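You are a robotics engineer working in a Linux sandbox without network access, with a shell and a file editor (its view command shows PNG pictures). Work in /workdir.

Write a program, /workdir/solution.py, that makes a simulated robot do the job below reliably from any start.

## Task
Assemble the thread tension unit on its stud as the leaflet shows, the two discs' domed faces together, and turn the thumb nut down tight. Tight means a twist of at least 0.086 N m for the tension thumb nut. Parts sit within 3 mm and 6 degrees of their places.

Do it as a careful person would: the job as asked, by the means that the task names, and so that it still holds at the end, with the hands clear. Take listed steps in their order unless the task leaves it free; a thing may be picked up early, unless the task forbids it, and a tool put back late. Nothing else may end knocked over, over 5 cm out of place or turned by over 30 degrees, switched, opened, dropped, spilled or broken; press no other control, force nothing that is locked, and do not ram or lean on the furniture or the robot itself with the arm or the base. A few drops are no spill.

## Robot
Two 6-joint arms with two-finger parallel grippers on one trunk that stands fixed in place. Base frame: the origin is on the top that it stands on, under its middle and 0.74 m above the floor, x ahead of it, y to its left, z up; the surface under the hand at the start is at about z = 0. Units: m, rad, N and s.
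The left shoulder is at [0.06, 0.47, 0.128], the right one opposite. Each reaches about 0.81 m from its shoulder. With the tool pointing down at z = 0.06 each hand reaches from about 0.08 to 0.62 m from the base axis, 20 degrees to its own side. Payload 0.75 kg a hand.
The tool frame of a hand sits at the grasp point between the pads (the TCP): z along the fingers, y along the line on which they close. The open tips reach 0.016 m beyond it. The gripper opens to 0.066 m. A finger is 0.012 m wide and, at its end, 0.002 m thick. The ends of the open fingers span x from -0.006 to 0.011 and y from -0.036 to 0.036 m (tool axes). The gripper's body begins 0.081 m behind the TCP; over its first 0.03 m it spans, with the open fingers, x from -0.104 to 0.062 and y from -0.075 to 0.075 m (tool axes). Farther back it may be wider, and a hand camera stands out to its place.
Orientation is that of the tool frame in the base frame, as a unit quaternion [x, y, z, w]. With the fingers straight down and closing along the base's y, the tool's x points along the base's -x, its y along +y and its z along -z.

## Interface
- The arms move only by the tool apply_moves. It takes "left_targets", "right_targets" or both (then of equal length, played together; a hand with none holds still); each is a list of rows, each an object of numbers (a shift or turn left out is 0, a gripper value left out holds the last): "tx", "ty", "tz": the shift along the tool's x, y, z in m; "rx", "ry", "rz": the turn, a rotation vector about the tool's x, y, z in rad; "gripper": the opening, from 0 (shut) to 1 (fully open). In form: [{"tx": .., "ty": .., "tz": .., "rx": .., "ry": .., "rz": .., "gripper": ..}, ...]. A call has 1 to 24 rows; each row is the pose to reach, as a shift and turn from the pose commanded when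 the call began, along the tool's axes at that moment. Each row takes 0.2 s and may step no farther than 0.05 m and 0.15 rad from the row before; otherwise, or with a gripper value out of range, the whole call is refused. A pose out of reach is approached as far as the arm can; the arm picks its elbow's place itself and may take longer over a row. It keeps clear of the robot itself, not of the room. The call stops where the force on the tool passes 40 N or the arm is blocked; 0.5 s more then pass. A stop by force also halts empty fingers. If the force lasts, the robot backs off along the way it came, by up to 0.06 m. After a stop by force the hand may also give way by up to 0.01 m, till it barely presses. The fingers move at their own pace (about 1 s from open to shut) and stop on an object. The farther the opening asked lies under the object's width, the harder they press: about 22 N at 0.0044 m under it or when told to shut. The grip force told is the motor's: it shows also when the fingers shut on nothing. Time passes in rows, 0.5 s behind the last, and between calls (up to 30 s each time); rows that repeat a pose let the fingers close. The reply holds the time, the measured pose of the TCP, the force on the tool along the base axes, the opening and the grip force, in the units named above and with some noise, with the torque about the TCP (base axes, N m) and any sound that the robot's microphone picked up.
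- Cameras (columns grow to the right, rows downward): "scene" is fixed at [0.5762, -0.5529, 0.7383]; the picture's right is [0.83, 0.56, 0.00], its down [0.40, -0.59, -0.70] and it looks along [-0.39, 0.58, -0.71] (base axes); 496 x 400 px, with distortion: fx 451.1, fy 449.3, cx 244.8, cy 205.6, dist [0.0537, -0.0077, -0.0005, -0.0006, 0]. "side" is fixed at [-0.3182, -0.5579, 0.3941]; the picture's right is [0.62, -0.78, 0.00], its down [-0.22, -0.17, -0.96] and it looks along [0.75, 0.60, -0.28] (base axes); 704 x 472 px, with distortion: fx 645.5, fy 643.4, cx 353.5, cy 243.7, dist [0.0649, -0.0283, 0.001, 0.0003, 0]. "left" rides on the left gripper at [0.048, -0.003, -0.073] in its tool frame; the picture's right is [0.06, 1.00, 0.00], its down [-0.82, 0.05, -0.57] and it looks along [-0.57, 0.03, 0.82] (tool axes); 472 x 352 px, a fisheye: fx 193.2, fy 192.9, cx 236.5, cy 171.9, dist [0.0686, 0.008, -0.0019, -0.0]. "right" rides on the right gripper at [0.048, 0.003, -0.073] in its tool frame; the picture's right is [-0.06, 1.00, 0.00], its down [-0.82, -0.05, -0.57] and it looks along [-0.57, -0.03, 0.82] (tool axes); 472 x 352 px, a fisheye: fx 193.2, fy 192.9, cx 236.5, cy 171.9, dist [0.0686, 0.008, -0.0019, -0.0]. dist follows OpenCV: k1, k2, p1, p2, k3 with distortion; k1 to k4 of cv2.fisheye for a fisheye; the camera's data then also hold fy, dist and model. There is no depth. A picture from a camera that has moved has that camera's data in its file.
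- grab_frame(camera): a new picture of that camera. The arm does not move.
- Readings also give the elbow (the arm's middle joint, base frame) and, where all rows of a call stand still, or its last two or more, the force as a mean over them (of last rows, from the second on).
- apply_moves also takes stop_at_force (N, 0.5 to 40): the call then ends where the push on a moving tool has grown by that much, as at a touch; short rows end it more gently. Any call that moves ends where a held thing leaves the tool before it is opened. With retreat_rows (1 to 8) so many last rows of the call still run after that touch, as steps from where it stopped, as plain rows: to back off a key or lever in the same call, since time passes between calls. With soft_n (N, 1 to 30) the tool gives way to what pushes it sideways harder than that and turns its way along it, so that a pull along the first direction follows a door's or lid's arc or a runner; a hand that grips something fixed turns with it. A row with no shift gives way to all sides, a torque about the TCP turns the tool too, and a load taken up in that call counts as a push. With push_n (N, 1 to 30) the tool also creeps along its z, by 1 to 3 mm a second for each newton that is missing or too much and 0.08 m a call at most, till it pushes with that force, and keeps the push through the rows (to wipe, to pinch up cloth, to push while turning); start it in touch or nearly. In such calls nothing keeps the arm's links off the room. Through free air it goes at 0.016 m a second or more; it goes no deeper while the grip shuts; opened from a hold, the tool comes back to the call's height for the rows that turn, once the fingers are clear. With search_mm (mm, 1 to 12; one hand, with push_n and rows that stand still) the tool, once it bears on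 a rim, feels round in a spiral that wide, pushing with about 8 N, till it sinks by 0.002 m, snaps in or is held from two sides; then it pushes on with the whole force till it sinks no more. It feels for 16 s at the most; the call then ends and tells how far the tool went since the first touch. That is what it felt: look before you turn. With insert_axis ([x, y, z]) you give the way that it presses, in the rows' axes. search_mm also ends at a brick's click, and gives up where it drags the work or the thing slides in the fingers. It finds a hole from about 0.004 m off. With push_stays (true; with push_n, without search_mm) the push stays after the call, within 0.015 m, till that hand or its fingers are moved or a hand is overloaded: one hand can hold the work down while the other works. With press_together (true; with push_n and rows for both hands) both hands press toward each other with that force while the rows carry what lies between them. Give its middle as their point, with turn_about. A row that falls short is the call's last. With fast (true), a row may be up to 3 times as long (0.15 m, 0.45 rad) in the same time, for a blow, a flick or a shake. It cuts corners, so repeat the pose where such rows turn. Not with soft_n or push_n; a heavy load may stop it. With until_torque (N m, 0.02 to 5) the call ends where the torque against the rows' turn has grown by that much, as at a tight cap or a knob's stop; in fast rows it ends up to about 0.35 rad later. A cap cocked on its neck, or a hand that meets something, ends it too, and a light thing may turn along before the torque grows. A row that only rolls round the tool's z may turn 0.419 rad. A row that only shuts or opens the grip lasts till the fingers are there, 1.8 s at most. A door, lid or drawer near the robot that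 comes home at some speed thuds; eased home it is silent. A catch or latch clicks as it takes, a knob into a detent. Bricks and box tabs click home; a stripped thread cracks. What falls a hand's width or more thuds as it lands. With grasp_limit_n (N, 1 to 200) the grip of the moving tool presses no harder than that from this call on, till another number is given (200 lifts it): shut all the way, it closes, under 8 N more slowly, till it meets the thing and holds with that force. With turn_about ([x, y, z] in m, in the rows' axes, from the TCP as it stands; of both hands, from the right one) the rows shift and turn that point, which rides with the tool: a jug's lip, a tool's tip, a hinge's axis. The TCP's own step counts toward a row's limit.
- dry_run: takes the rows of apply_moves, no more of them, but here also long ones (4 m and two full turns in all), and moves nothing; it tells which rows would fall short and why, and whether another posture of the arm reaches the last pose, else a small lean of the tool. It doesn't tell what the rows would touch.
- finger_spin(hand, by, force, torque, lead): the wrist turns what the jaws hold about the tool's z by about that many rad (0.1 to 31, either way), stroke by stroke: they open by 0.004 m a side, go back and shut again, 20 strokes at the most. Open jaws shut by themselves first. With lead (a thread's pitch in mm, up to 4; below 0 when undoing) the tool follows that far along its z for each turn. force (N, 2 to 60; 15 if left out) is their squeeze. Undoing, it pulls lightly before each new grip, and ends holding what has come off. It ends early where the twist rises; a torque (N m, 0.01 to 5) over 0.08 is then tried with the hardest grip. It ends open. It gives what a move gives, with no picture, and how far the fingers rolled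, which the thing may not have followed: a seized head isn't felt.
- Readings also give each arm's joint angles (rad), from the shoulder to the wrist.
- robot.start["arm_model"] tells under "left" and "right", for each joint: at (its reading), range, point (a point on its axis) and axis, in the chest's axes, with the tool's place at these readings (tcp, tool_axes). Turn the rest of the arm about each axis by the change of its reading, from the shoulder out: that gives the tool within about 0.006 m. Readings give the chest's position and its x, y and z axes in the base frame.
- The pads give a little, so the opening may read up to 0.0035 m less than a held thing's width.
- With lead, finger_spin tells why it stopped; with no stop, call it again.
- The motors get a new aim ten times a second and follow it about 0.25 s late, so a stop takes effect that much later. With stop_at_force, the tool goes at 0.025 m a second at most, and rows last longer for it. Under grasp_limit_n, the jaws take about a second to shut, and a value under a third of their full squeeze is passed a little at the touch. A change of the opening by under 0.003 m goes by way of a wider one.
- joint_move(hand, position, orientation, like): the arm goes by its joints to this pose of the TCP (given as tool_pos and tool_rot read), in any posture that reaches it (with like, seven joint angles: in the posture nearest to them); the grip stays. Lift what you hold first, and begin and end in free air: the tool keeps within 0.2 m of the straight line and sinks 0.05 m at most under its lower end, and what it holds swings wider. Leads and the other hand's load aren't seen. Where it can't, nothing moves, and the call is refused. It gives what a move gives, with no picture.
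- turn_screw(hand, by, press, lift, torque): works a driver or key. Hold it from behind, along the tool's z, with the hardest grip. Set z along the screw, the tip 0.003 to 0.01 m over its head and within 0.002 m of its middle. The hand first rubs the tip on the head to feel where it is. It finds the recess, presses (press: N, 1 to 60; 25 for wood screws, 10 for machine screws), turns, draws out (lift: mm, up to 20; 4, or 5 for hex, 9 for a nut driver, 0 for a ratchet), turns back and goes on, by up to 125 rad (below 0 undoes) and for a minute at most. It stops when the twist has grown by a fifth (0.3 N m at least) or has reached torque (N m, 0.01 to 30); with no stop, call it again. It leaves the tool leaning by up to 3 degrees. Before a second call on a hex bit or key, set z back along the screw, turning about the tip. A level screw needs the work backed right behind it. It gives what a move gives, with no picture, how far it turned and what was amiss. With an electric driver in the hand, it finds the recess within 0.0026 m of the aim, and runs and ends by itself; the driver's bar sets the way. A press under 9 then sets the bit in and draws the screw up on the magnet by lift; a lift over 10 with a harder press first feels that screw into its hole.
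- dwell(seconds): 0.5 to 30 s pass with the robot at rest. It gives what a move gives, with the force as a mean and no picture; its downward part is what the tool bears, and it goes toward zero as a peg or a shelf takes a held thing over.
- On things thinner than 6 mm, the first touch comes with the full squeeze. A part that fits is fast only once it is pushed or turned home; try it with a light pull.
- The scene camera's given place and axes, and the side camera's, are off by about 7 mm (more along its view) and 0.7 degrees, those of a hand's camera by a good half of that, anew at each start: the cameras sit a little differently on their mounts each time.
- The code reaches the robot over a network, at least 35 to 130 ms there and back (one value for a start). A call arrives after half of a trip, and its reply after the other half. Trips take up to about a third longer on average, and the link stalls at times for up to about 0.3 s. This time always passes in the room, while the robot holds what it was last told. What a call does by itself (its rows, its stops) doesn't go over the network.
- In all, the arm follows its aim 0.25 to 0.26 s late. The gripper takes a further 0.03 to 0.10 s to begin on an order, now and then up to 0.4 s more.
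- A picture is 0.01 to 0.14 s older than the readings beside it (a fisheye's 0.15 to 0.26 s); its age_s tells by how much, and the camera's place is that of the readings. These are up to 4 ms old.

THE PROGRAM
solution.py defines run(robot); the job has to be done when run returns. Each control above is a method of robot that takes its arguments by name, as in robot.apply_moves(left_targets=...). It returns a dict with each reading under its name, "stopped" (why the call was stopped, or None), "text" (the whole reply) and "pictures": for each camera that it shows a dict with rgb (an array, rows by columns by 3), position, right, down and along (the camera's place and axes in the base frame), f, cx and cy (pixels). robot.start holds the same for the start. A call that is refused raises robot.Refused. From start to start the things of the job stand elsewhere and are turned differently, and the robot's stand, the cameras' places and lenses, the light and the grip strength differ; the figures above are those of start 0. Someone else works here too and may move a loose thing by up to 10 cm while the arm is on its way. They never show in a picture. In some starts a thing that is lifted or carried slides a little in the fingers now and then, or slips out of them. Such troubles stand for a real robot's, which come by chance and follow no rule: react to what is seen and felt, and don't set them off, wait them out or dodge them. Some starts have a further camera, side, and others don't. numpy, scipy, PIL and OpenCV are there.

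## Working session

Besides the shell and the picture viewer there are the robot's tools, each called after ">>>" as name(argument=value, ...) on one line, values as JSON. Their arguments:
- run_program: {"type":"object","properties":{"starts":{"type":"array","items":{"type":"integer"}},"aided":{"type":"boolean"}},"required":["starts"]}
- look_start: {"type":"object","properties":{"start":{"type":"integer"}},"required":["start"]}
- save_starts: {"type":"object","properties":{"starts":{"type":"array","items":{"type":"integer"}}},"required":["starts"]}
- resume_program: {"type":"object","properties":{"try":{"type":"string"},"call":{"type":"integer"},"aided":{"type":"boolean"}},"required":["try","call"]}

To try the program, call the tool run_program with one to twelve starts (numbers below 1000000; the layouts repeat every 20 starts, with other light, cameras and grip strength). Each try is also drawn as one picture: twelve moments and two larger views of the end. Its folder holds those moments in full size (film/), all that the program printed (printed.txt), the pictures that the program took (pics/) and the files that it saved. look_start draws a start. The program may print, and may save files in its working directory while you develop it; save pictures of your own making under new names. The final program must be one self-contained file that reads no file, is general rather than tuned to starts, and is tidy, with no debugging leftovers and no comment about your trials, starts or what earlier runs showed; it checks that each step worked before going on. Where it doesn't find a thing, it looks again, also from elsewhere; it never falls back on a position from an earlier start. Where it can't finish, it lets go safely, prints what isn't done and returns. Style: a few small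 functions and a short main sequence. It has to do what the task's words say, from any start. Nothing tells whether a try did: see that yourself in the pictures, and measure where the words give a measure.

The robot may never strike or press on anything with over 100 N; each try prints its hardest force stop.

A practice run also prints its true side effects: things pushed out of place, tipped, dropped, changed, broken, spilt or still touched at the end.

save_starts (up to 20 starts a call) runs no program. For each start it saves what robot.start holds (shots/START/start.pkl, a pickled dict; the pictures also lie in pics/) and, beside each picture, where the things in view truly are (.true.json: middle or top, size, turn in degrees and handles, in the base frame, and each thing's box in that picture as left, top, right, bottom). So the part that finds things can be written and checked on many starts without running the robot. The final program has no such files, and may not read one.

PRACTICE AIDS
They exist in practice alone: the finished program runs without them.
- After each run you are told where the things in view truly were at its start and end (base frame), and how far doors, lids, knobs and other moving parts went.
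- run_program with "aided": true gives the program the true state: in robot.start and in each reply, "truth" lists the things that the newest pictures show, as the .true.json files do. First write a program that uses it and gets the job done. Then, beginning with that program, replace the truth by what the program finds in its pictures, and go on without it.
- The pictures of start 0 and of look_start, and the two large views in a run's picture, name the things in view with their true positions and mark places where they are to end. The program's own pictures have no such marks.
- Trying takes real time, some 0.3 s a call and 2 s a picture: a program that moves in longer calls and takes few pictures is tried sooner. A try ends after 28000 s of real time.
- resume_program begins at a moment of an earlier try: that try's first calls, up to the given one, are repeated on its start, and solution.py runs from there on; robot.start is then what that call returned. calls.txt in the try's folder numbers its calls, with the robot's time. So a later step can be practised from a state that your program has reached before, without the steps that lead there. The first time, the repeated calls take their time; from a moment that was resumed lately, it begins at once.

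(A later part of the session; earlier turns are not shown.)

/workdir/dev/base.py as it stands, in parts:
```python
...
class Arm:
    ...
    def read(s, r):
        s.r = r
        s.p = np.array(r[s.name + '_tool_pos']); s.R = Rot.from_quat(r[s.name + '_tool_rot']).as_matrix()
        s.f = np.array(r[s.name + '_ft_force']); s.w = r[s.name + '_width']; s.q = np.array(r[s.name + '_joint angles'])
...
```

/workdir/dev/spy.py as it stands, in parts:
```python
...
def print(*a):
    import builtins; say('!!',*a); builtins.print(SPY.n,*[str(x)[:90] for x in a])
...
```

```bash
cd /workdir && cat src/h_job.py src/i_hands.py
```

```text
# ---------------------------------------------------------------- moving about and looking

TRAVEL = 170.0              # a height of the tool at which the fingers and their load pass over the stud
SPOT = Shape(turned((13, 0), (13, 28)))
TRUNK = Shape(turned((45, 0), (45, 400)))
PEDESTAL = Shape(turned((80, 0), (80, 150)))
SURVEY = ((390, 200, 0), (270, 200, 0), (140, 200, 0), (190, 90, -90), (190, 330, -90), (380, 330, -90), (380, 90, -90))


class Bench:
    """Both arms, and what they find out about the things before them."""

    def __init__(self, robot):
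        self.robot, self.arms = robot, [Arm(robot, name) for name in ("left", "right")]
        self.block, self.parts = Thing(BLOCK), [Thing(kind) for kind in PARTS]
        self.map = Map(self.arms, [self.block] + self.parts)
        self.board, self.first_view, self.spots, self.unexamined = None, None, [], []
        self.vacant = []        # places where there was no part, or is none any more
        for arm in self.arms:
            picture = Picture(robot.start["pictures"][arm.name], arm)
            picture.screens = [(palm(round(arm.width)), inv(arm.camera) @ arm.pose)]
            self.map.match(picture, fingers(round(arm.width, 1)), lambda: arm.pose)

    def other(self, arm):
        return self.arms[arm is self.arms[0]]

    def nearest(self, point):
        return min(self.arms, key=lambda arm: norm(arm.shoulder - point))

    def on_stud(self, height, turn=0.0):
        return self.block.pose @ pose(Z * height) @ spin(Z, turn)

    def at_stud(self, arm, height, roll=0.0):
        """The tool along the stud, with its tips at height and its last joint at roll."""
        T = self.on_stud(height) @ spin(Y, 180) @ pose(-PAD[2] * Z)
        return T @ spin(Z, np.degrees(roll - arm.inverse(T)[5])) @ pose(-PAD[0] * X)

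    def comfort(self, arm):
        """Above zero if the arm's hand can stand upright over the stud."""
        return arm.ease(self.at_stud(arm, STUD_TOP))

    def rise(self, arm):
        """A hand at the stud leaves along it."""
        tips = apply(inv(self.block.pose) @ arm.pose, PAD) if self.block.known else None
        if tips is not None and norm(tips[:2]) < 45 and tips[2] < STUD_TOP + 15:
            arm.go(arm.aloft(pose(self.block.pose[:3, 2] * (STUD_TOP + 20 - tips[2])) @ arm.pose, 0), step=12)

    def park(self, arm):
        home = arm.facing((250, 430 * arm.side, 230))
        if norm(arm.pose[:3, 3] - home[:3, 3]) > 40:
            self.rise(arm)
            arm.travel(home, TRAVEL)

    def travel(self, arm, goal, grip=None):
        """One arm at a time works over the board."""
        self.park(self.other(arm))
        self.rise(arm)
        arm.travel(goal, TRAVEL, None if any(part.holder is arm for part in self.parts) else grip)

    def ground(self, points):
        """The height of the surface under each of the points; what stands beside or behind the board is taken to be tall."""
        if not self.board:
            return np.full(len(points), FELT)
        (_, right, _), (far, left, _) = self.board.corners.min(0), self.board.corners.max(0)
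        felt = self.board.gap(points * [1, 1, 0]) < 0
        return np.where((points[:, 0] > far) | (points[:, 1] > left) | (points[:, 1] < right), 80, FELT * felt)

    def levels(self, place):
        """The heights at which a part may stand near place: on the block, or on the bench, the felt or a peg."""
        x, y, _ = apply(inv(self.block.pose), place)
        if BLOCK.shape.solids[0].gap(np.array([x, y, 9])) < 0:
            return [apply(self.block.pose, (x, y, z))[2] for z in (27, 31)]
        gap = self.board.gap(place)
        return [0.0] * int(gap > -20) + [FELT, FELT + PEG] * int(gap < 20)

    def headroom(self, T, width, floor=0.0):
        points = apply(T, hand(width).points)
        return (points[:, 2] - np.maximum(self.ground(points), floor)).min()

    def clearance(self, shape, T, but=None):
        """About how far shape at T is from the robot, from all things but one, and from the spots where something was seen."""
        things = [thing for thing in self.map.things if thing.known and thing.holder not in self.arms and thing is not but]
        others = [(thing.kind.shape, thing.pose) for thing in things] + [(TRUNK, pose())]
        others += [(PEDESTAL, pose(arm.shoulder * [1, 1, 0])) for arm in self.arms]
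        others += [(SPOT, pose(spot.place * [1, 1, 0])) for spot in self.unexplained(self.spots)]
        return min([shape.gap(other, inv(T) @ place) for other, place in others
                    if norm(place[:2, 3] - T[:2, 3]) < 110 + 2 * other.corners[:, 1].max()], default=99)

    def unexplained(self, spots):
        middles = [part.middle for part in self.parts if part.known and not part.holder]
        return [spot for spot in spots if not among(spot.place, middles, 15 if spot.new else 22)]

    def free(self, arm, T, width, margin):
        return arm.reaches(T) and self.headroom(T, width) > margin and self.clearance(hand(width), T) > margin

    def look(self, arm):
        picture = Picture(self.robot.grab_frame(camera=arm.name)["pictures"][arm.name], arm)
        picture.screens = self.map.screens(arm)
        self.study(picture)
        picture.screens = self.map.screens(arm)
        return picture

    def study(self, picture):
        """Learn from the loose things near the camera that the picture shows where they are expected."""
        self.map.follow(picture)
        for thing in self.map.things:
            if thing.known and not thing.holder:
                self.map.loosen(thing, sigmas(0.05, 0, 0, 0.05))
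                if norm(thing.middle - picture.camera[:3, 3]) < (400 if thing is self.block else 200):
                    picture.seen[thing] = self.map.see(picture, thing)

    def look_at(self, arm, point, distance, turn=0, lean=0):
        """Look from about that distance, turn and lean, as far as the reach and the things around allow."""
        for back, more, out in itertools.product((0, 30, 60, 110, 170), (0, 45, -45, 90, -90), (0, 15, 30, 45)):
            T = arm.facing(point, 0, -out) @ spin(Z, turn + more) @ spin(Y, lean) @ pose((-20, 0, 73 - distance - back))
            if self.free(arm, T, OPEN, 12):
                self.travel(arm, T, OPEN)
                return self.look(arm)
        raise Trouble("there is no place to look from")

    def overview(self):
        pictures = []
        for arm, (x, y, turn) in itertools.product(self.arms, SURVEY):
            self.travel(arm, pose((x, y * arm.side, 190)) @ spin(Z, turn * arm.side) @ spin(Y, 180), OPEN)
            pictures.append(self.look(arm))
        return pictures

    def survey(self):
        """Look over the whole bench for the block and for the spots where parts may lie."""
        pictures = self.overview()
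        if self.block.known:
            self.check_block(*pictures)
        else:
            self.board = self.board or TopView(pictures, FELT).board()
            self.find_block(TopView(pictures, FELT + 27).slabs())
            self.calibrate(pictures)
            for picture in pictures:
                picture.screens.append((BLOCK.shape, inv(picture.camera) @ self.block.pose))
        view = TopView(pictures, FELT + 3)
        self.board, self.first_view = view.board(), self.first_view or view
        self.spots = [spot for spot in view.spots(self.first_view) if self.ground(spot.place + ring(15, 0)).max() <= FELT
                      and norm(spot.place) > 70 and norm((spot.place - self.nearest(spot.place).shoulder)[:2]) > 125]
        places = [spot.place for spot in self.spots]
        for part in self.parts:
            if part.known and not part.holder and not among(part.middle, places, 22):
                part.forget()
        self.unexamined = self.unexplained(self.spots)

    def find_block(self, places):
        for place, turn in itertools.product(places[:3], (0, 90, -90)):
            pictures = [self.look_at(self.nearest(place), place, 220, turn, -12)]
            guesses = [pose((*place[:2], FELT)) @ spin(Y, tip) @ spin(Z, turn) for turn in range(0, 180, 6) for tip in (0, -12)]
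            fits = [fit_all(pictures, BLOCK.shape, T, sigmas(14, 8, 4, 3)) for T in likeliest(pictures, BLOCK.shape, guesses, 40, 5)]
            best = right_way_round(pictures, ranked(fits)[-1].pose)
            if best.share > 0.65:
                return self.map.put(self.block, best.pose, sigmas(15, 15, 5, 5))
        raise Trouble("the block is not in sight")

    def follow_block(self, places):
        """Find the block, which has been pushed, near one of the places: it still stands and points about as it did."""
        last = self.block.pose
        for place, view in itertools.product(places[:3], (0, 90, -90)):
            pictures = [self.look_at(self.nearest(place), place, 220, view, -12)]
            guesses = [pose((*place[:2], last[2, 3]), last[:3, :3]) @ spin(Z, turn) for turn in range(-42, 43, 6)]
            best = ranked(fit_all(pictures, SLAB, T, sigmas(14, 1, 0.5, 3)) for T in likeliest(pictures, SLAB, guesses, 40, 4))[-1]
            if best.share > 0.72 and best.score > 120:
                self.map.put(self.block, best.pose, sigmas(4, 1.5, 1, 3))
                return all(self.look_at(self.nearest(place), self.block.middle, 180, turn, -20).seen[self.block] for turn in (-60, 60))
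        return False

    def check_block(self, *pictures):
        """If none of the pictures shows the block as expected, look again: from here, from afar, and all over the bench."""
        if not any(picture.seen.get(self.block) for picture in pictures):
            self.map.loosen(self.block, sigmas(2.5, 0, 0, 2.5))
            if not self.look(pictures[-1].arm).seen.get(self.block):
                found = self.follow_block([self.block.middle]) or self.follow_block(TopView(self.overview(), FELT + 27).slabs())
                raise Trouble("the block had been pushed" if found else "the block is not in sight")

    def calibrate(self, others):
        """Views of the block from several postures tell the errors of the arms' readings; they are trusted more each time round."""
        first, views = self.nearest(self.block.middle), ((230, 0, 0), (200, 75, -12), (200, -75, -12), (190, 0, -35), (180, 0, 12))
        self.map.slack = 3
        pictures = [self.look_at(arm, self.block.middle - 20 * Z, *view) for arm in (first, self.other(first)) for view in views]
        if right_way_round(pictures, self.block.pose).pose[:3, 0] @ self.block.pose[:3, 0] < 0:
            self.map.put(self.block, self.block.pose @ spin(Z, 180), sigmas(5, 5, 2, 2))
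        for self.map.slack in (1, 0):
            for picture in pictures + others:
                self.study(picture)
            if tilt(self.block.pose) < 5.5:
                level = self.ground(self.block.middle[None])
                self.map.impose(self.block, settled(BLOCK.shape, self.block.pose, level), sigmas(999, 0.1, 0.1, 999))
            else:
                self.map.impose(self.block, resting(BLOCK.shape, self.block.pose, [0]), sigmas(999, 1, 99, 999))
        if any(sum(bool(picture.seen.get(self.block)) for picture in pictures if picture.arm is arm) < 3 for arm in self.arms):
            self.lose(self.block, "is not made out well enough")

    def examine(self, spot, wanted):
        """Look at a spot from three sides, and note the part that lies there: the wanted one, or one of the spot's colour."""
        def likelihood(part):
            return fits[part].score * np.exp(-(strangeness(part.kind, spot) / 5.5) ** 2 - 0.2 * part.known)

        arm, levels = self.nearest(spot.place), self.levels(spot.place)
        pictures = [self.look_at(arm, spot.place, 125, *view) for view in ((0, -15), (100, -25), (-100, -25))]
        loose = sorted((part for part in self.parts if not part.holder), key=lambda part: (part is not wanted, strangeness(part.kind, spot)))
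        fits = {part: explain(pictures, part.kind, spot.place, levels, flat=True)[-1] for part in loose[:5]}
        fit = fits[max(fits, key=likelihood)]
        if fit.share < 0.6 or fit.score < 22:
            for part in loose[:3]:
                aslant = explain(pictures, part.kind, spot.place, levels, flat=False)
                fits[part] = clearest(pictures, part.kind.shape, [fits[part]] + aslant)
        part = max(fits, key=likelihood)
        fit = fits[part]
        flat = abs(fit.pose[2, 2]) > 0.995
        if fit.share > (0.5 if flat or spot.new else 0.56) and fit.score > 13 + 7 * part.known:
            T = pose(fit.pose[:3, 3], settled(part.kind.shape, fit.pose, levels)[:3, :3])
            self.map.put(part, T, sigmas(2, 1.5, 1 if flat else 4, 2))
        else:
            self.vacant.append(spot.place)

    def candidates(self, kind):
        """The spots that have the colour of this kind; after each further survey less likely ones too, and once the block's top."""
        def unlike(spot):
            return strangeness(kind, spot) + (-3 if spot.new else 2 * among(spot.place, self.vacant, 20))
        for survey, limit in enumerate((3, 3, 5, 99)):
            if survey:
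                self.survey()
            self.unexamined.sort(key=unlike)
            while self.unexamined and unlike(self.unexamined[0]) < limit:
                yield self.unexamined.pop(0)
            if survey == 2:
                top = [(x, y, 30) for x in (-12, 12, -35, 35) for y in (-26, 26, 0) if y or abs(x) > 20]
                yield from (Spot(place, kind.looks, False) for place in apply(self.block.pose, top))

    def find(self, part):
        """Examine one spot after the other until the part turns up; the last place to look is on the stud."""
        for spot in self.candidates(part.kind):
            self.examine(spot, part)
            if part.known:
                return
        self.expect_on_stud(part)

    def expect_on_stud(self, part):
        self.map.put(part, self.on_stud(part.kind.seat), sigmas(0.5, 1, 2, 2), self.block)

    def lose(self, thing, how):
        """The thing has to be searched for anew."""
        thing.forget()
        self.unexamined = []
        raise Trouble(f"the {thing.kind.name} {how}")


# ---------------------------------------------------------------- handling the parts

DEPTH = 4.5                 # how far behind the tips a thing is best held


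def grasp(grip, turn, lean):
    """The tool in a thing's axes, as it holds it at grip."""
    return pose((grip.x, 0, grip.z)) @ spin(Z, turn) @ spin(Y, 180 + lean) @ pose(Z * DEPTH - PAD)


def upright(held):
    """Whether a part, held so in the tool's axes, has its top toward the hand."""
    return held[2, 2] < -0.65


def ways(kind, leans):
    """The grips of a kind with their turns, and those of the leans that they allow."""
    return [(grip, turn, lean) for grip in kind.grips for turn in grip.turns for lean in leans if abs(lean) >= grip.lean]


def hidden(kind, grip, turn):
    """0 to 1: how far the hole for the pin points away from the hand's camera."""
    return kind.keyed * abs(180 * (grip.x < PIN) - abs(turn)) / 180


def opening(grip):
    return grip.width + 11


def wide(part):
    """The opening at which the fingers pass all that is on the stud."""
    return max(42, 2 * round(part.kind.radius) + 10)


class Hands(Bench):
    """Takes the parts up, and sees to it that they are held the right way."""

    def holding(self, arm, held, height, turn, most=16):
        """The tool as it holds a part on the stud's axis; both lean by up to most degrees if the reach demands it."""
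        goal = self.on_stud(height, turn)
        return arm.leant(goal @ inv(held), goal[:3, 3], most)

    def plan_fit(self, arm, part, held, most=16, roll=3.0):
        """For a part held so in the tool's axes: its turn on the stud, and the height at which to let it go."""
        kind, options = part.kind, []
        if not upright(held) or kind.keyed and self.comfort(arm) < min(self.comfort(self.other(arm)), 0):
            return None
        low = kind.seat + max(5 - apply(inv(held), fingers(OPEN).corners)[:, 2].min(), 2)
        for turn in (0,) if kind.keyed else range(0, 360, 10):
            top, seat = (self.holding(arm, held, height, turn, most) for height in (STUD_TOP + 8, low))
            if arm.reaches(top) and arm.reaches(seat) and abs(arm.inverse(top)[5]) < roll:
                cost = abs(arm.inverse(top)[5]) + 2 * abs(seat[:3, 1] @ self.block.pose[:3, 0]) + tilt(inv(self.block.pose) @ top @ held)
                options.append((cost, turn))
        for (_, turn), height in itertools.product(sorted(options)[:3], low + np.arange(0, 1 if kind.keyed else 40, 5)):
            if self.clearance(hand(wide(part)), self.holding(arm, held, height, turn, most), part) > 2.5:
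                return turn, height
        return None

    def can_fit(self, arm, part, held, grip):
        """As plan_fit, for the best grip, and with something in reserve for a part that swings."""
        return grip is part.kind.grips[0] and self.plan_fit(arm, part, held, 10 * part.kind.keyed, 2.75)

    def can_set_upright(self, arm, part, held, grip):
        return held[2, 2] < -0.3

    def grasps(self, part, lying):
        """Each arm, grip and tool pose by which the part can be taken as it is lying, the easiest first."""
        options, floor = [], self.levels(lying[:3, 3])[0]
        for grip, turn, lean in ways(part.kind, range(-180, 180, 10)):
            T = lying @ grasp(grip, turn, lean)
            sunk = -self.headroom(T, opening(grip), floor) if T[2, 2] < -0.6 else 99
            if sunk * -T[2, 2] < DEPTH - 0.2 > sunk - 2:
                T = raised(T, max(sunk + min(0.7, 2 * grip.z - 3.3), 0))       # on a thin thing the tips touch down
                cost = tilt(T @ spin(X, 180)) + 60 * part.kind.grips.index(grip) + 60 * hidden(part.kind, grip, turn)
                cost += 60 * sum(norm(offset(T, miss)[3:]) < 0.5 for miss in part.misses)
                options += [(cost + 6 * abs(arm.inverse(T)[5]) + norm(T[:3, 3] - arm.shoulder) / 10, arm, grip, T)
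                            for arm in self.arms if arm.reaches(T, 0.05) and arm.reaches(T @ pose(-30 * Z), 0.05)]
        return [option[1:] for option in sorted(options, key=lambda option: option[0])]

    def plan_pick(self, part, lying, tests, margins=(2, -2)):
        """The easiest of the grasps that is clear of other things and passes the first test that any of them passes."""
        grasps = self.grasps(part, lying)
        for margin, test in itertools.product(margins, tests):
            failed = set()
            for arm, grip, T in grasps:
                held = inv(T) @ lying
                alike = arm, grip, *held[:3, 0 if part.kind.keyed else 2].round(2), held[0, 2].round(2)
                if alike not in failed and all(self.clearance(hand(opening(grip)), T @ pose(-back * Z), part) > margin for back in (0, 30)):
                    if test(arm, part, held, grip):
                        return arm, grip, inv(held)
                    failed.add(alike)
        return None

    def pick(self, part):
        """Take the part up: if possible so that the same hand can fit it, else so that it can be set down or handed over."""
        loose = not part.holder
        lying = settled(part.kind.shape, part.pose, self.levels(part.middle)) if loose else part.pose
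        plan = self.plan_pick(part, lying, [self.can_fit, self.can_set_upright, self.plan_handover])
        if not plan:
            self.lose(part, "cannot be taken up as it lies")
        arm, grip, relative = plan
        self.travel(arm, part.pose @ relative @ pose(-30 * Z), opening(grip))
        self.close_on(arm, part, relative, grip)
        if loose:
            self.vacant.append(part.middle)
            arm.go(arm.aloft(raised(arm.pose, 25), 0), step=6)

    def close_on(self, arm, part, relative, grip):
        """From nearby, put the fingers around the part, shut them and see that they hold it."""
        if not any(self.find_again(arm, part, doubt) for doubt in (3, 6)):
            self.miss(part, "is not where it was")
        for back, tolerance, doubt in ((8, 2.0, 1), (0, 0.8, 0)):
            arm.arrive(part.pose @ relative @ pose(-back * Z), tolerance)
            self.find_again(arm, part, doubt)
        before = part.pose
        arm.grip(0, grasp_limit_n=200)
        if abs(arm.width - grip.width + 0.5) > 2.2 + len(part.misses):
            part.misses.append(arm.pose)
            arm.grip(opening(grip))
            arm.go(arm.aloft(arm.pose @ pose(-30 * Z), 0), step=10)
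            self.miss(part, "is not in the fingers")
        part.grip = grip
        self.hold(arm, part, before)

    def miss(self, part, how):
        """A loose part has to be searched for anew; any other gets another look where it is."""
        if part.holder:
            raise Trouble(f"the {part.kind.name} {how}")
        self.lose(part, how)

    def find_again(self, arm, part, doubt):
        self.map.loosen(part, doubt * sigmas(0.5, 0.3, 0.1, 1))
        picture = self.look(arm)
        return self.map.see(picture, part) if part.holder else picture.seen.get(part)

    def hold(self, arm, part, T):
        """Note that the part is about at T, midway between the pads."""
        aside = apply(inv(arm.pose) @ T, (part.grip.x, 0, part.grip.z))[1]
        self.map.put(part, pose(-aside * arm.pose[:3, 1]) @ T, sigmas(0.5, 0.5, 1.5, 2), arm)

    def swung(self, arm, part, swing, roll=0):
        """The held part's pose after a swing about the line between the pads, and a roll in its own plane."""
        held = pose((part.grip.x, 0, part.grip.z))
        pivot = pose((part.pose @ held)[:3, 3], arm.pose[:3, :3])
        return pivot @ spin(Y, swing) @ inv(pivot) @ part.pose @ held @ spin(Z, roll) @ inv(held)

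    def let_go(self, arm, part):
        """Open the fingers; a part that is in line with the stud is expected to slide down on it."""
        arm.grip(wide(part))
        if norm(offset(self.block.pose, part.pose)[:2]) < 15:
            self.expect_on_stud(part)
            self.map.loosen(self.block, sigmas(0.7, 0, 0, 0.7))
            self.rise(arm)
        else:
            part.forget()

    def check_grip(self, arm, part, touched=False):
        """Look how the part sits in the fingers: it may have slid, swung or rolled."""
        def fit(T, doubt):
            found = picture.fit(part.kind.shape, inv(picture.camera) @ T, np.diag(doubt ** 2))
            return found._replace(pose=picture.camera @ found.pose)

        picture = self.look(arm)
        if arm.width < part.grip.width - 4.5:
            self.let_go(arm, part)
            self.miss(part, "has slipped out of the fingers")
        same = fit(part.pose, sigmas(0.6, 0.4, 2, 2))
        if touched or same.share < 0.6:
            rolls = (0, 8, -8, 16, -16, 24, -24) if part.kind.keyed and (same.share < 0.6 or not part.grip.x) else (0,)
            guesses = [self.swung(arm, part, swing, roll) for swing in range(-72, 73, 6) for roll in rolls]
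            fits = [fit(T, sigmas(0.8, 2.5, 3, 3)) for T in [part.pose] + likeliest([picture], part.kind.shape, guesses, 5, 6)]
            other = max(fits, key=lambda fit: fit.score - 7 * norm(offset(part.pose, fit.pose)[3:]))
            if other.score > same.score + 0.15 * abs(same.score) + 3 and other.share > 0.5:
                self.hold(arm, part, other.pose)
        self.map.loosen(part, sigmas(0.1, 0.15, 0.5, 1))
        self.map.sway(part, self.swung(arm, part, 3 if touched else 1))
        self.map.see(picture, part)
        return picture

    def meetings(self, giver):
        """Poses in which a hand can hold something out to the other."""
        poses = [aimed(pose((290, 0, 230)), axis) @ spin(Z, turn) for axis in AXES if axis[1] * giver.side < -0.2 for turn in range(0, 360, 30)]
        return [T for T in poses if giver.reaches(T, 0.2) and giver.reaches(T @ pose(-70 * Z))]

    def plan_handover(self, giver, part, held, holds):
        """Where the giver holds the part out, and the grip and the grasp by which the other hand can take it and fit it."""
        taker, meetings, options = self.other(giver), self.meetings(giver), []
        for grip, turn, lean in ways(part.kind, (0, 15, -15, 30, -30)):
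            relative = grasp(grip, turn, lean)
            T = held @ relative
            gap = min(hand(holds.width).gap(hand(width), T) for width in (grip.width, opening(grip))) if T[2, 2] < 0.5 else 0
            if gap > 1.4:
                options.append((abs(lean) / 10 - min(gap, 6) - inv(T)[0, 2] + 3 * hidden(part.kind, grip, turn), grip, relative))
        for _, grip, relative in sorted(options, key=lambda option: option[0])[:40]:
            if self.plan_fit(taker, part, inv(relative)) or part.kind.keyed:
                def ease(T):
                    taking = T @ held @ relative
                    return min(giver.ease(T), taker.ease(taking), taker.ease(taking @ pose(-110 * Z)) + 0.1, -taking[1, 2] * taker.side)
                best = max(meetings, key=ease)
                if ease(best) > 0.2:
                    return best, grip, relative
        return None

    def hand_over(self, giver, part, meeting, grip, relative):
        taker, holds = self.other(giver), part.grip
        self.travel(giver, meeting)
        self.check_grip(giver, part)
        taker.go(part.pose @ relative @ pose(-110 * Z), part.pose @ relative @ pose(-35 * Z), grip=opening(grip))
        try:
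            self.close_on(taker, part, relative, grip)
            giver.grip(opening(holds))
        finally:
            leaving = giver if part.holder is taker else taker
            leaving.go(leaving.pose @ pose(-30 * Z), leaving.pose @ pose(-70 * Z), step=10)
            self.park(leaving)

    def put_down(self, arm, part, for_good=False):
        """Set the part on a free place of the felt: upright if that can be, and so that a hand can take and fit it from there."""
        held, shape = inv(arm.pose) @ part.pose, part.kind.shape
        steep = spin(unit(np.cross(held[2, :3], -Z)), max(angle(held[2, :3], -Z) - 45, 0)) @ inv(held)
        places = sorted(GRID[::12, ::12].reshape(-1, 3), key=lambda place: norm(place - [280, 0, 0]))
        places = (place for place in places if self.board.gap(place) < -20 and self.clearance(SPOT, pose(place + FELT * Z)) > 35)
        for place, turn in itertools.product(itertools.islice(places, 8), range(0, 360, 30)):
            T = pose(place) @ spin(Z, turn) @ steep
            T = raised(T, 1 + FELT - min(apply(T @ held, shape.corners)[:, 2].min(), apply(T, hand(OPEN).corners)[:, 2].min()))
            lying = resting(shape, aimed(T @ held, Z * np.sign((T @ held)[2, 2])), [FELT])
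            if self.free(arm, T, opening(part.grip), 0.5) and (for_good or lying[2, 2] < 0 or self.plan_pick(part, lying, [self.can_fit], [2])):
                self.travel(arm, arm.aloft(raised(T, 15), 0))
                arm.arrive(T, 1.5, step=3)
                arm.grip(opening(part.grip))
                self.map.put(part, lying, sigmas(2 + norm(offset(T @ held, lying)[:3]) / 2, 1, 1, 3))
                return arm.go(arm.aloft(T @ pose(-40 * Z), 0), step=10)
        raise Trouble(f"there is no place to set the {part.kind.name} down")
```

```bash
cd /workdir && cat src/j_job.py; cat dev/mk.sh; cat dev/spy.py 2>/dev/null | head -120; ls dev
```

```text
# ---------------------------------------------------------------- the job

DRAW = 44.0                 # mm by which the block may be drawn nearer
TIGHT = 0.086 + 0.02        # N m: the twist asked for, and the friction of the wrist
LOOSE = 54.0                # mm: an opening at which the fingers turn freely about the nut


class Job(Hands):
    """Builds the unit up on the stud."""

    drawn = False       # whether the block has been pulled nearer

    def height(self, part):
        return offset(self.block.pose, part.pose)[2]

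    def over(self, part, x):
        """How high the part's hole for the stud (x = 0) or the pin lies, if it is in line with it."""
        hole = apply(inv(self.block.pose) @ part.pose, (x, 0, part.kind.eye if x else 0))
        return hole[2] if norm(hole[:2] - (x, 0)) < 3.8 else np.inf

    def sink(self, arm, part, goal, depth):
        """Centre the part over goal by the wrist, lower it to depth under goal by the shoulder, and wiggle it if it stays up."""
        held, lift = inv(arm.pose) @ part.pose, np.eye(6)[1]
        for _ in range(6):
            step = (arm.steer(held, goal) - arm.joints) * (1 - lift)
            if norm(step * [0, 0, 0, 200, 200, 25]) < 0.3:
                break
            arm.play([arm.joints + step] * 2)
        drop = (arm.steer(held, goal @ pose(-depth * Z)) - arm.joints) * lift
        arm.play([arm.joints + drop * share for share in (0.2, 0.4, 0.6, 0.8, 1, 1)])
        for radius in (1.4, 2.0, 2.4):
            if offset(goal, part.pose)[2] < 1.5 - depth:
                break
            arm.wiggle(radius, 0.6)
        self.check_grip(arm, part, touched=True)

    def carry(self, arm, part, height, turn):
        return self.holding(arm, inv(arm.pose) @ part.pose, height, turn)

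    def plan_again(self, arm, part):
        plan = self.plan_fit(arm, part, inv(arm.pose) @ part.pose)
        if not plan:
            raise Trouble(f"the {part.kind.name} has swung too far in the fingers")
        return plan

    def thread(self, arm, part, x):
        """Get the part over the tip of the stud (x = 0) or of the pin, feeling around if it does not go at once."""
        top, hole = (PIN_TOP, part.kind.eye) if x else (STUD_TOP, 0)
        for shift in ((0, 0), (0, 0), (0.7, 0), (-0.7, 0), (0, 0.6), (0, -0.6), (1.3, 0), (-1.3, 0)):
            turn, _ = self.plan_again(arm, part)
            arm.arrive(self.carry(arm, part, top - hole + 6, turn), 1.5)
            self.map.loosen(self.block, sigmas(0.3, 0, 0, 0.2))
            self.check_grip(arm, part, touched=bool(x))
            if self.height(part) > top - hole + 1:
                self.sink(arm, part, pose(arm.pose[:3, :2] @ shift) @ self.on_stud(top - hole, turn), 4.5)
                if self.over(part, x) < top - 2.2 and tilt(inv(self.block.pose) @ part.pose) < 22:
                    return
            arm.go(arm.aloft(pose(self.block.pose[:3, 2] * 8) @ arm.pose, 0), step=4)
        raise Trouble(f"the {part.kind.name} does not go on")

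    def lower(self, arm, part, height):
        """Slide a part that jams easily down in steps, and level it whenever it has swung."""
        for _ in range(10):
            way = min(self.height(part) - height, 10)
            if way < 2:
                break
            if tilt(inv(self.block.pose) @ part.pose) > 13:
                self.plan_again(arm, part)
                arm.go(self.carry(arm, part, self.height(part) + 1, 0), step=3)
            self.sink(arm, part, self.on_stud(self.height(part) - way / 2), way / 2)

    def fit(self, arm, part, turn):
        """Put the part on the stud, and a keyed one on the pin too; the nut is left on the stud's tip."""
        if self.over(part, 0) > STUD_TOP - 2:
            self.travel(arm, arm.aloft(self.on_stud(STUD_TOP + 35, turn) @ inv(part.pose) @ arm.pose, 0))
            self.map.loosen(self.block, sigmas(0.5, 0, 0, 0.5))
            self.check_block(self.check_grip(arm, part))
            self.thread(arm, part, 0)
        if part.kind.keyed:
            self.lower(arm, part, PIN_TOP - part.kind.eye + 8)
            self.thread(arm, part, PIN)
        turn, release = self.plan_again(arm, part)
        if part.kind.keyed:
            self.lower(arm, part, release)
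        elif part.kind is not NUT:
            arm.go(self.carry(arm, part, release, turn), step=3)
        self.let_go(arm, part)

    def seated(self, part):
        """Look from two sides whether the part has come down to its seat; if not, note where it hangs."""
        kind, arm = part.kind, min(self.arms, key=lambda arm: norm(arm.pose[:3, 3] - part.middle))
        pictures = [self.look_at(arm, part.middle, 115, turn, -25) for turn in (-50, 50)]
        self.check_block(*pictures)
        heights = np.arange(kind.seat, PIN_TOP + 6 if kind.keyed else STUD_TOP + 2, 3)
        slants = list(itertools.product(range(-45, 46, 9), range(-24, 25, 12))) if kind.keyed else [(0, 0)]
        guesses = [self.on_stud(height, turn) @ spin(Y, tip) for height in heights for turn, tip in slants]
        seat = fit_all(pictures, kind.shape, self.on_stud(kind.seat), sigmas(0.3, 0.5, 1, 1))
        best = ranked(fit_all(pictures, kind.shape, T, sigmas(1, 1.5, 5, 4)) for T in likeliest(pictures, kind.shape, guesses, 1, 4))[-1]
        astray = np.abs(offset(self.on_stud(kind.seat), best.pose) / [4, 4, 4, 0.2, 0.2, 0.17 if kind.keyed else 9]).max() > 1
        if not (astray and best.share > 0.5 and best.score > max(seat.score, 6) + 6):
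            self.expect_on_stud(part)
            if has_colour(pictures, part) if kind is LOWER_DISC else seat.share > 0.45:     # the guard has the disc's outline
                return True
            tip = apply(self.block.pose, STUD_TOP * Z)
            best = explain(pictures, kind, tip, [tip[2] - 8], flat=False)[-1]
            if best.share < 0.6:
                self.lose(part, "is not on the stud")
        self.map.put(part, best.pose, sigmas(1, 1.5, 4, 3), self.block)
        return False

    def advance(self, part):
        """Take the next step with the part; true once it is in its place."""
        if not part.known:
            self.find(part)
        elif part.holder in self.arms:
            self.bring(part.holder, part)
        elif part.holder and part.kind is NUT:
            self.seated(part)
            return self.tighten(part)
        elif part.holder and self.seated(part):
            return True
        else:
            self.pick(part)
        return False

    def bring(self, arm, part):
        """Fit the held part if this hand can; if not, set it down to take it anew, or turn it over by way of the other hand."""
        self.check_grip(arm, part)
        held = inv(arm.pose) @ part.pose
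        if plan := self.plan_fit(arm, part, held):
            self.fit(arm, part, plan[0])
        elif not self.can_set_upright(arm, part, held, part.grip) and (plan := self.plan_handover(arm, part, held, part.grip)):
            self.hand_over(arm, part, *plan)
        else:
            self.put_down(arm, part)

    def persist(self, step, *arguments):
        """Repeat step until it reports success; a few troubles on the way are borne."""
        troubles = 0
        for _ in range(40):
            try:
                if step(*arguments):
                    return
            except (Trouble, self.robot.Refused) as trouble:
                troubles += 1
                if troubles == 8 or isinstance(trouble, Impasse):
                    raise
                print(f"Trying again: {trouble}.")
        raise Trouble("there is no headway")

    def prepare(self):
        """Find the block, and have it within reach; true once that is done."""
        if not self.block.known:
            self.survey()
        elif self.drawn or max(map(self.comfort, self.arms)) > 0:
            return True
        else:
            self.draw_near()
        return False

    def draw_near(self):
        """Turning the nut takes a hand that stands upright over it; if none reaches, pull the block a little by its stud."""
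        def ease(arm, shift):
            return arm.ease(pose(shift) @ self.at_stud(arm, STUD_TOP))
        shifts = [rot(Z * np.radians(turn)) @ X * length for length in np.arange(20, DRAW + 1, 6) for turn in range(90, 271, 10)]
        options = [(min(ease(arm, shift), 0.06) * 400 + min(self.clearance(BLOCK.shape, pose(shift) @ self.block.pose, self.block), 8)
                    - norm(shift) / 20 + arm.side, arm, shift) for arm in self.arms for shift in shifts]
        _, arm, shift = max(options, key=lambda option: option[0])
        T = min((self.at_stud(arm, 42, roll) for roll in np.arange(-2.6, 2.7, 0.1)), key=lambda T: abs(T[:3, 0] @ shift))
        self.travel(arm, arm.aloft(raised(T, STUD_TOP - 25), 0), 20)
        self.look(arm)
        arm.go(arm.leant(T, apply(T, PAD)), step=8)
        arm.grip(0, grasp_limit_n=15)
        start, self.drawn = arm.pose, True
        for pull in range(20, 80, 2):
            arm.go(pose(unit(shift) * pull) @ start, step=6)
            if norm(arm.pose[:3, 3] - start[:3, 3]) > norm(shift) - 2.5:
                break
        arm.go(arm.pose)
        arm.grip(20)
        self.map.put(self.block, pose((arm.pose - start)[:3, 3] * [1, 1, 0]) @ self.block.pose, sigmas(3, 0.1, 0.1, 10))
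        self.check_block(self.look_at(arm, self.block.middle - 20 * Z, 200))

    def nut_height(self, arm, nut):
        self.map.loosen(self.block, sigmas(0.8, 0, 0, 1))
        self.map.loosen(nut, sigmas(0.1, 1, 0.1, 0))
        picture = self.look(arm)
        self.check_block(picture)
        self.map.see(picture, nut)
        return self.height(nut)

    def grip_nut(self, arm, height, force):
        arm.arrive(self.at_stud(arm, height + 6, -1.5), 1.0)
        arm.go(arm.pose)        # takes the strain off the joints, which would else creep on while the hand rolls
        arm.grip(0, grasp_limit_n=force)
        if arm.width < 18:
            arm.grip(LOOSE)
            raise Trouble("the thumb nut is not between the fingers")

    def stroke(self, arm, height):
        """Turn the nut by half a turn with a light grip; true if it met with resistance."""
        self.grip_nut(arm, height, 6)
        stopped = arm.roll(until_torque=0.05)["stopped"]
        arm.known_aim()
        arm.grip(LOOSE)
        arm.send([np.r_[0, 0, 0, 0, 0, (-1.5 - arm.reading[5]) * min(row / 9, 1)] for row in range(1, 13)])
        return bool(stopped)

    def wrench(self, arm):
        """Turn the nut a little with the hardest grip; gives the twist that it stood."""
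        self.grip_nut(arm, NUT.seat, 200)
        twists = []
        for _ in range(3):
            arm.send([np.r_[0, 0, 0, 0, 0, turn] for turn in (0.05, 0.1, 0.1, 0.1, 0.1)])
            twists.append(-arm.twist)
        arm.grip(LOOSE)
        return np.mean(twists[1:])

    def tighten(self, nut):
        """Run the nut down until it resists, then turn it on until it has stood the twist four times, or twice with some to spare."""
        arm, start, resists, proof = max(self.arms, key=self.comfort), self.block.pose, False, 0
        self.travel(arm, arm.aloft(self.at_stud(arm, STUD_TOP + 25, -1.5), 0), LOOSE)
        self.map.loosen(nut, sigmas(0, 4, 0, 0))
        for _ in range(40):
            height = self.nut_height(arm, nut)
            if angle(start[:3, 0], self.block.pose[:3, 0]) > 13:
                raise Impasse("the block turns along with the thumb nut")
            if resists and height < NUT.seat + 3:
                twist = self.wrench(arm)
                resists, proof = twist > TIGHT / 2, proof + (twist > TIGHT) + (twist > TIGHT + 0.025)
                if proof >= 4:
                    return True
            else:
                resists = self.stroke(arm, height)
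        raise Trouble("the thumb nut does not come tight")

    def withdraw(self):
        """Set down what is still held, and take the hands away."""
        steps = [functools.partial(self.put_down, part.holder, part, True) for part in self.parts if part.holder in self.arms]
        for step in steps + [functools.partial(self.park, arm) for arm in self.arms]:
            try:
                step()
            except (Trouble, self.robot.Refused) as trouble:
                print(f"While withdrawing: {trouble}.")


def run(robot):
    job = Job(robot)
    todo = list(job.parts)
    try:
        job.persist(job.prepare)
        while todo:
            job.persist(job.advance, todo[0])
            todo.pop(0)
        print("The tension unit is assembled and the thumb nut is tight.")
    except (Trouble, robot.Refused) as trouble:
        print(f"Giving up, as {trouble}. Not done: {', '.join(part.kind.name for part in todo)}.")
    job.withdraw()
#!/bin/bash
cd /workdir; cat src/[a-y]*.py dev/exp_head.py dev/spy.py "$@" > solution.py; python3 -m py_compile solution.py

# instrumentation
TRUTH={}; T0=time.time()
def wrap(cls,name,after=None,before=None):
    f=getattr(cls,name)
    def g(self,*a,**k):
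        if before: before(self,*a)
        r=f(self,*a,**k)
        if after: after(self,r,*a)
        return r
    setattr(cls,name,g)
CAP=[600,1700]
class Capped(BaseException): pass
class Spy:
    def __init__(s,robot): s.r=robot; s.start=robot.start; s.Refused=robot.Refused; s.n=0
    def __getattr__(s,n):
        f=getattr(s.r,n)
        def g(**k):
            if time.process_time()>CAP[0] or s.n>CAP[1]: raise Capped()
            s.n+=1; r=f(**k)
            if n=='grab_frame':
                s.last=r; discs=[]
                for t in r.get('truth') or []:
                    if t['name']=='tension disc': discs.append(t)
                    elif truekind(t): TRUTH[truekind(t)]=t
                for t in discs: TRUTH[truekind(t)]=t
            elif r.get('stopped'):
                if 'until_torque' not in k: say('   STOP',r['stopped'][:110])
            else:
                x=[l for l in r['text'].split('\n') if l.strip() and 'joints allow' not in l and 'stops so far' not in l and not l.startswith(('time:','left_','right_','chest ','Picture','picture'))]
                if x and n!='joint_move': say('   TEXT',' | '.join(x)[:200])
            return r
        return g
SPY=None
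LINES=[]
def say(*a): LINES.append(f'{SPY.n:4d} '+' '.join(map(str,a)))
def print(*a):
    import builtins; say('!!',*a); builtins.print(SPY.n,*[str(x)[:90] for x in a])
def L(v,n=0): return str((np.round(v,n) if n else np.round(v).astype(int)).tolist()).replace(' ','')
def tr(k):
    t=TRUTH.get(k); return '' if not t else f"T{L(np.array(t['centre'])*1000)} y{t['yaw']:.0f} t{t['tilt']}"
def trel(k):
    t,b=TRUTH.get(k),TRUTH.get(BLOCK)
    if not t or not b: return ''
    B=pose(np.array(b['centre'])*1000)@spin(Z,b['yaw'])@pose((0,0,-52))
    return f"Trel{L(apply(inv(B),truepose(t)[:3,3]))} t{t['tilt']}"+(f" y{(t['yaw']-b['yaw']+180)%360-180:.0f}" if k.keyed else '')
def caller(n=3):
    import sys; f=sys._getframe(3); o=[]
    while f and len(o)<n:
        if f.f_code.co_name not in('g','<listcomp>','look_at','find_again'): o.append(f.f_code.co_name)
        f=f.f_back
    return '<'.join(o)
def yaw(T): return np.degrees(np.arctan2(T[1,0],T[0,0]))
def pz(T): return f'{L(T[:3,3])} y{yaw(T):.0f} t{tilt(T):.0f}'
def relog(J,A,tag):
    LOG[-1].update(tag=tag,cam=A.camera,tool=A.pose,things={t.kind.name:(t.pose,getattr(t.holder,'name',None) or (t.holder and 'block')) for t in J.map.things if t.known})
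wrap(Job,'look',lambda J,p,A:(record(J,A,J.robot.last,caller(),{t.kind.name:f and round(float(f.share),2) for t,f in p.seen.items()}),LOG[-1].update(n=SPY.n)))
SEEN=[None]
wrap(Map,'see',lambda M,f,p,t:SEEN.__setitem__(0,f))
def after_check(J,p,A,part,*a):
    relog(J,A,part.kind.name[:8]+' '+caller()); h=inv(A.pose)@part.pose; f=SEEN[0]
    o=f'   #{len(LOG)-1} {caller().split("<")[0]:6s} {L(h[:3,3],1)} sw{np.degrees(np.arctan2(h[0,2],-h[2,2])):.0f} s{f.share*100 if f else 0:.0f}'
    if J.block.known and norm(offset(J.block.pose,part.pose)[:2])<30:
        R=inv(J.block.pose)@part.pose; o+=f' rel{L(R[:3,3],1)} t{tilt(R):.0f}'+(f' y{yaw(R):.0f} ' if part.kind.keyed else ' ')+trel(part.kind)
    else: o+=f' w{A.width:.1f} at t{tilt(part.pose):.0f} '+tr(part.kind)
    say(o)
wrap(Job,'check_grip',after_check)
def after_go(A,r,*goals):
    m=A.pose[:3,3]-goals[-1][:3,3]
    if norm(m)>7.5: say('      miss',A.name,L(m),caller(2),'q',L(A.reading,1))
wrap(Arm,'go',after_go)
wrap(Arm,'wiggle',lambda A,r,*a:LINES.__setitem__(-1,LINES[-1]+f' ~{A.force[2]:.0f}'))
wrap(Job,'survey',lambda J,r:say('survey:',len(J.spots),'spots; block',pz(J.block.pose),tr(BLOCK),'cpu',round(time.process_time())))
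wrap(Job,'draw_near',lambda J,r:say('drawn',J.block.known and pz(J.block.pose),tr(BLOCK)))
EX=[]
explain0=explain
def explain(ps,kind,place,levels,flat):
    F=explain0(ps,kind,place,levels,flat); f=F[-1]; EX.append((f.score,f'{kind.name[:5]}{"" if flat else "/"} {f.score:.0f} {f.share:.2f}')); return F
def after_ex(J,r,spot,w):
    P=[p for p in J.parts if p.known and not p.holder and norm((p.middle-spot.place)[:2])<25]; relog(J,J.nearest(spot.place),'examine')
    say(f'  #{len(LOG)-1} exam',L(spot.place[:2]),*[f'{p.kind.name} {L(p.middle)} t{tilt(p.pose):.0f} {tr(p.kind)}' for p in P],'|',*[e[1]+';' for e in sorted(EX)[::-1][:2]]); EX.clear()
wrap(Job,'examine',after_ex)
wrap(Job,'persist',None,lambda J,s,*p:say('==',p[0].kind.name if p else '','cpu',round(time.process_time()),'real',round(time.time()-T0)))
wrap(Job,'close_on',lambda J,r,A,p,rel,g:LINES.__setitem__(-1,LINES[-1]+f' > #{len(LOG)-1} w{A.width:.1f}'),lambda J,A,p,rel,g:say(f'  pick {A.name} x{g[0]} lean {180-tilt(rel):.0f} turn {yaw(rel@spin(Y,180)):.0f} tool t{180-tilt(A.pose):.0f}'))
wrap(Job,'hand_over',None,lambda J,A,p,*a:say('  handover',A.name))
wrap(Job,'put_down',lambda J,r,A,p,*a:say('  put down',pz(p.pose)))
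FA=[]
fit_all0=fit_all
def fit_all(*a):
    f=fit_all0(*a); FA.append(f); del FA[:-5]; return f
seated0=Job.seated
def seated(J,p):
    try: return seated0(J,p)
    finally:
        relog(J,[a for a in J.arms if a.name==LOG[-1]['arm']][0],'seat '+p.kind.name); s,b=FA[0],ranked(FA[1:])[-1]
        if J.block.known: say(f'  #{len(LOG)-1} SEAT {s.score:.0f} {s.share:.2f} best {b.score:.0f} {b.share:.2f}',pz(inv(J.block.pose)@b.pose),trel(p.kind),'want',p.kind.seat,tr(BLOCK))
Job.seated=seated
wrap(Job,'nut_height',lambda J,r,A,p:(relog(J,A,'nut'),say(f'  #{len(LOG)-1} nut z {r:.1f} s{SEEN[0].share*100 if SEEN[0] else 0:.0f}',trel(NUT),'y%.0f'%TRUTH[NUT]['yaw'],tr(BLOCK))))
wrap(Job,'stroke',lambda J,r,A,h:r and say('  stop'))
wrap(Job,'wrench',lambda J,r,A:say('  twist',round(r,3)))
run0=run
def run(robot):
    global SPY
    SPY=Spy(robot); pickle.dump(robot.start,open('start.pkl','wb'))
    try: run0(SPY)
    except Capped: print('capped')
    finally: say('end cpu',round(time.process_time()),'real',round(time.time()-T0)); open('trace.txt','w').write('\n'.join(LINES)+'\n'); dump()
ba.py
ba0.pkl
ba2.py
ba3.py
base.py
c1.py
c2.py
c3.py
c4.py
c5.py
cal.py
cam.py
dims.json
dims.pkl
drop.py
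e1.py
e2.py
e3.py
e4.py
e5.py
e6.py
ed.py
ex1.py
ex2.py
ex3.py
ex4.py
exp_head.py
fb.py
fb2.py
fb3.py
fb4.py
finger.py
fit0.py
idt.py
init.pkl
kin0.py
kinds.tpl
lab.py
lab2.py
last.sh
lib.py
lt.sh
mk.sh
nut.sh
nutfit.py
nutfit2.py
pl.py
r0.py
r1.py
r2.py
r3.py
resume.py
s1.py
spy.py
st.py
sv.py
t1.py
t2.py
t3.py
t4.py
t5.py
t6.py
t7.py
t8.py
tops.pkl
tops2.pkl
tv.py
tv2.py
tv3.py
tv4.py
tv5.py
v1.py
v2.py
v3.py
v4.py
v5.py
```

```bash
cd /workdir && rm -rf src_old6 && cp -r src src_old6 && cat src/[a-y]*.py > /tmp/final.py && awk '{ if (length($0)>130) print FILENAME":"FNR": "length($0) }' src/*.py; python3 -m pyflakes /tmp/final.py 2>&1 | head; python3 - <<'E'
import ast,re,collections
s=open('/tmp/final.py').read(); t=ast.parse(s)
names=collections.Counter(re.findall(r'[A-Za-z_]\w*',s))
for n in ast.walk(t):
    if isinstance(n,(ast.FunctionDef,ast.ClassDef)):
        if names[n.name]<2: print('unused',n.name)
        if isinstance(n,ast.FunctionDef):
            used={x.id for x in ast.walk(n) if isinstance(x,ast.Name)}
            for a in n.args.args:
                if a.arg not in used and a.arg!='self': print('unused arg',n.name,a.arg)
            if n.end_lineno-n.lineno>21: print('long',n.name,n.end_lineno-n.lineno+1)
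    if isinstance(n,ast.Name) and isinstance(n.ctx,ast.Store) and names[n.id]<2: print('unused var',n.id)
    if isinstance(n,ast.Attribute) and isinstance(n.ctx,ast.Store) and names[n.attr]<2: print('unused attr',n.attr)
E
cat dev/ed.py; cat dev/lab2.py; cat dev/ex4.py
```

```text
src/c_shape.py:19: 154
src/d_kinds.py:33: 132
src/d_kinds.py:37: 136
src/d_kinds.py:39: 132
src/e_picture.py:75: 133
src/f_map.py:115: 133
src/g_search.py:34: 134
src/g_search.py:132: 131
src/g_search.py:137: 135
src/h_job.py:155: 133
src/h_job.py:167: 131
src/h_job.py:170: 135
src/h_job.py:182: 132
src/h_job.py:183: 131
src/h_job.py:206: 141
src/h_job.py:223: 132
src/i_hands.py:54: 137
src/i_hands.py:90: 140
src/i_hands.py:184: 144
src/i_hands.py:200: 136
src/i_hands.py:229: 144
src/j_job.py:100: 137
src/j_job.py:168: 134
src/j_job.py:222: 134
python3.13: No module named pyflakes
unused ray
unused arg can_set_upright arm
unused arg can_set_upright part
unused arg can_set_upright grip
def sub(fn,a,b):
    fn='/workdir/src/'+fn; s=open(fn).read(); assert s.count(a)==1,(fn,s.count(a),a); open(fn,'w').write(s.replace(a,b))
def between(fn,a,b,new):
    fn='/workdir/src/'+fn; s=open(fn).read(); i=s.index(a); j=s.index(b,i) if b else len(s); open(fn,'w').write(s[:i]+new+s[j:])

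# practice only: let parts fall, and see whether they are taken up again
CAP[:]=[380,650]
class Ready(BaseException): pass
def fit(J,A,p,turn): raise Ready(A,turn)
Job.fit=fit
def run0(robot):
    J=Job(robot); J.persist(J.prepare)
    b=J.block.middle; rng=np.random.default_rng(int(abs(J.arms[0].error).sum()*1e6))
    order=list(dict.fromkeys(rng.permutation(LAB)))
    for i in order:
        p=J.parts[i]; n0=None
        for k in range(ND+1):
            CAP[1]=min(SPY.n+230,650)
            try: J.persist(J.advance,p); print('LAB',p.kind.name,'ended on stud'); break
            except Ready as r: A,turn=r.args
            except (Trouble,Capped) as e:
                print('LAB FAIL',p.kind.name,k,repr(e)[:40],tr(p.kind))
                if SPY.n>600 or time.process_time()>CAP[0]: return
                CAP[1]=700
                for q in J.parts:
                    if q.holder in J.arms: q.holder.grip(50); q.forget()
                if p.holder: p.forget()
                break
            if n0: say('LAB ok',p.kind.name,SPY.n-n0,'calls',tr(p.kind))
            if k==ND: J.put_down(A,p,True); break
            s=rng.uniform(0.1,0.9); G=J.on_stud(STUD_TOP+35,turn)@inv(p.pose)@A.pose
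            place=A.pose[:3,3]*(1-s)+G[:3,3]*s; place[2]=170
            if norm((place-b)[:2])<110: place[:2]=b[:2]+unit(np.array([330,200*A.side])-b[:2])*130+rng.uniform(-25,25,2)
            R=rot(rotvec(G[:3,:3]@A.pose[:3,:3].T)*s)@A.pose[:3,:3]
            place=min((np.array([x,y*A.side,190.]) for x in range(230,400,20) for y in range(-40,140,20)),key=lambda q:-min(J.clearance(SPOT,pose(q*[1,1,0]+[0,0,12])),45)+rng.uniform(0,15)-min(norm((q-b)[:2]),130))
            Ts=[T for T in (aimed(pose(place),ax)@spin(Z,u) for ax in AXES for u in range(0,360,30)) if T[1,2]*A.side<0 and A.reaches(T,.15) and J.headroom(T,30)>75]
            R=max(Ts,key=lambda T:-(T@inv(A.pose)@p.pose)[2,2]-abs(A.inverse(T)[5])/20)[:3,:3]
            try: A.go(A.aloft(A.pose,200),A.aloft(pose(place+[0,0,30],A.pose[:3,:3]),0)); A.go(pose(place,R))
            except Trouble: pass
            say('  tilt',round(tilt(p.pose)))
            if 0: A.go(A.aloft(A.pose,170),A.aloft(pose(place,R if A.reaches(pose(place,R)) else A.pose[:3,:3]),0))
            A.grip(p.grip[2]+3); A.grip(0); say('  DROPPED',p.kind.name,'at',L(place)); n0=SPY.n
exec(open('/workdir/dev/v4.py').read().split("if __name__")[0])
import re
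for d in sorted(sum((glob.glob('/workdir/runs/'+a+'*') for a in sys.argv[1:]),[])):
    try: T=open(d+'/trace.txt').read()
    except: continue
    hits=re.findall(r'#(\d+) exam \[(-?\d+),(-?\d+)\] (check spring|thread guard) .*? T\[(.*?)\] y(-?\d+) t(\d+) \| \S+ +\S* *-?\d+ (0\.\d+)',T)[:3]
    log=pickle.load(open(d+'/log.pkl','rb')); o=[]
    for i,x,y,name,c,yw,t,sh in hits:
        i=int(i); P=[pic_of(l) for l in log[i-2:i+1]]; z=int(c.split(',')[2]); lv=[39,43] if z>38 else [0.] if z<12 else [12,21]
        F=explain(P,KN[name],np.array([float(x),float(y),15]),lv,int(t)%180<3); f=F[-1]; g=[g.score for g in F if g.pose[2,2]*f.pose[2,2]<0]
        o.append(f'{name[:2]} t{t}>{tilt(f.pose):.0f} dy{(np.degrees(np.arctan2(f.pose[1,0],f.pose[0,0]))-int(yw)+180)%360-180:.0f} {f.score:.0f}/{max(g,default=0):.0f};')
    print(d[14:].replace('start',''),*o,flush=True)
```

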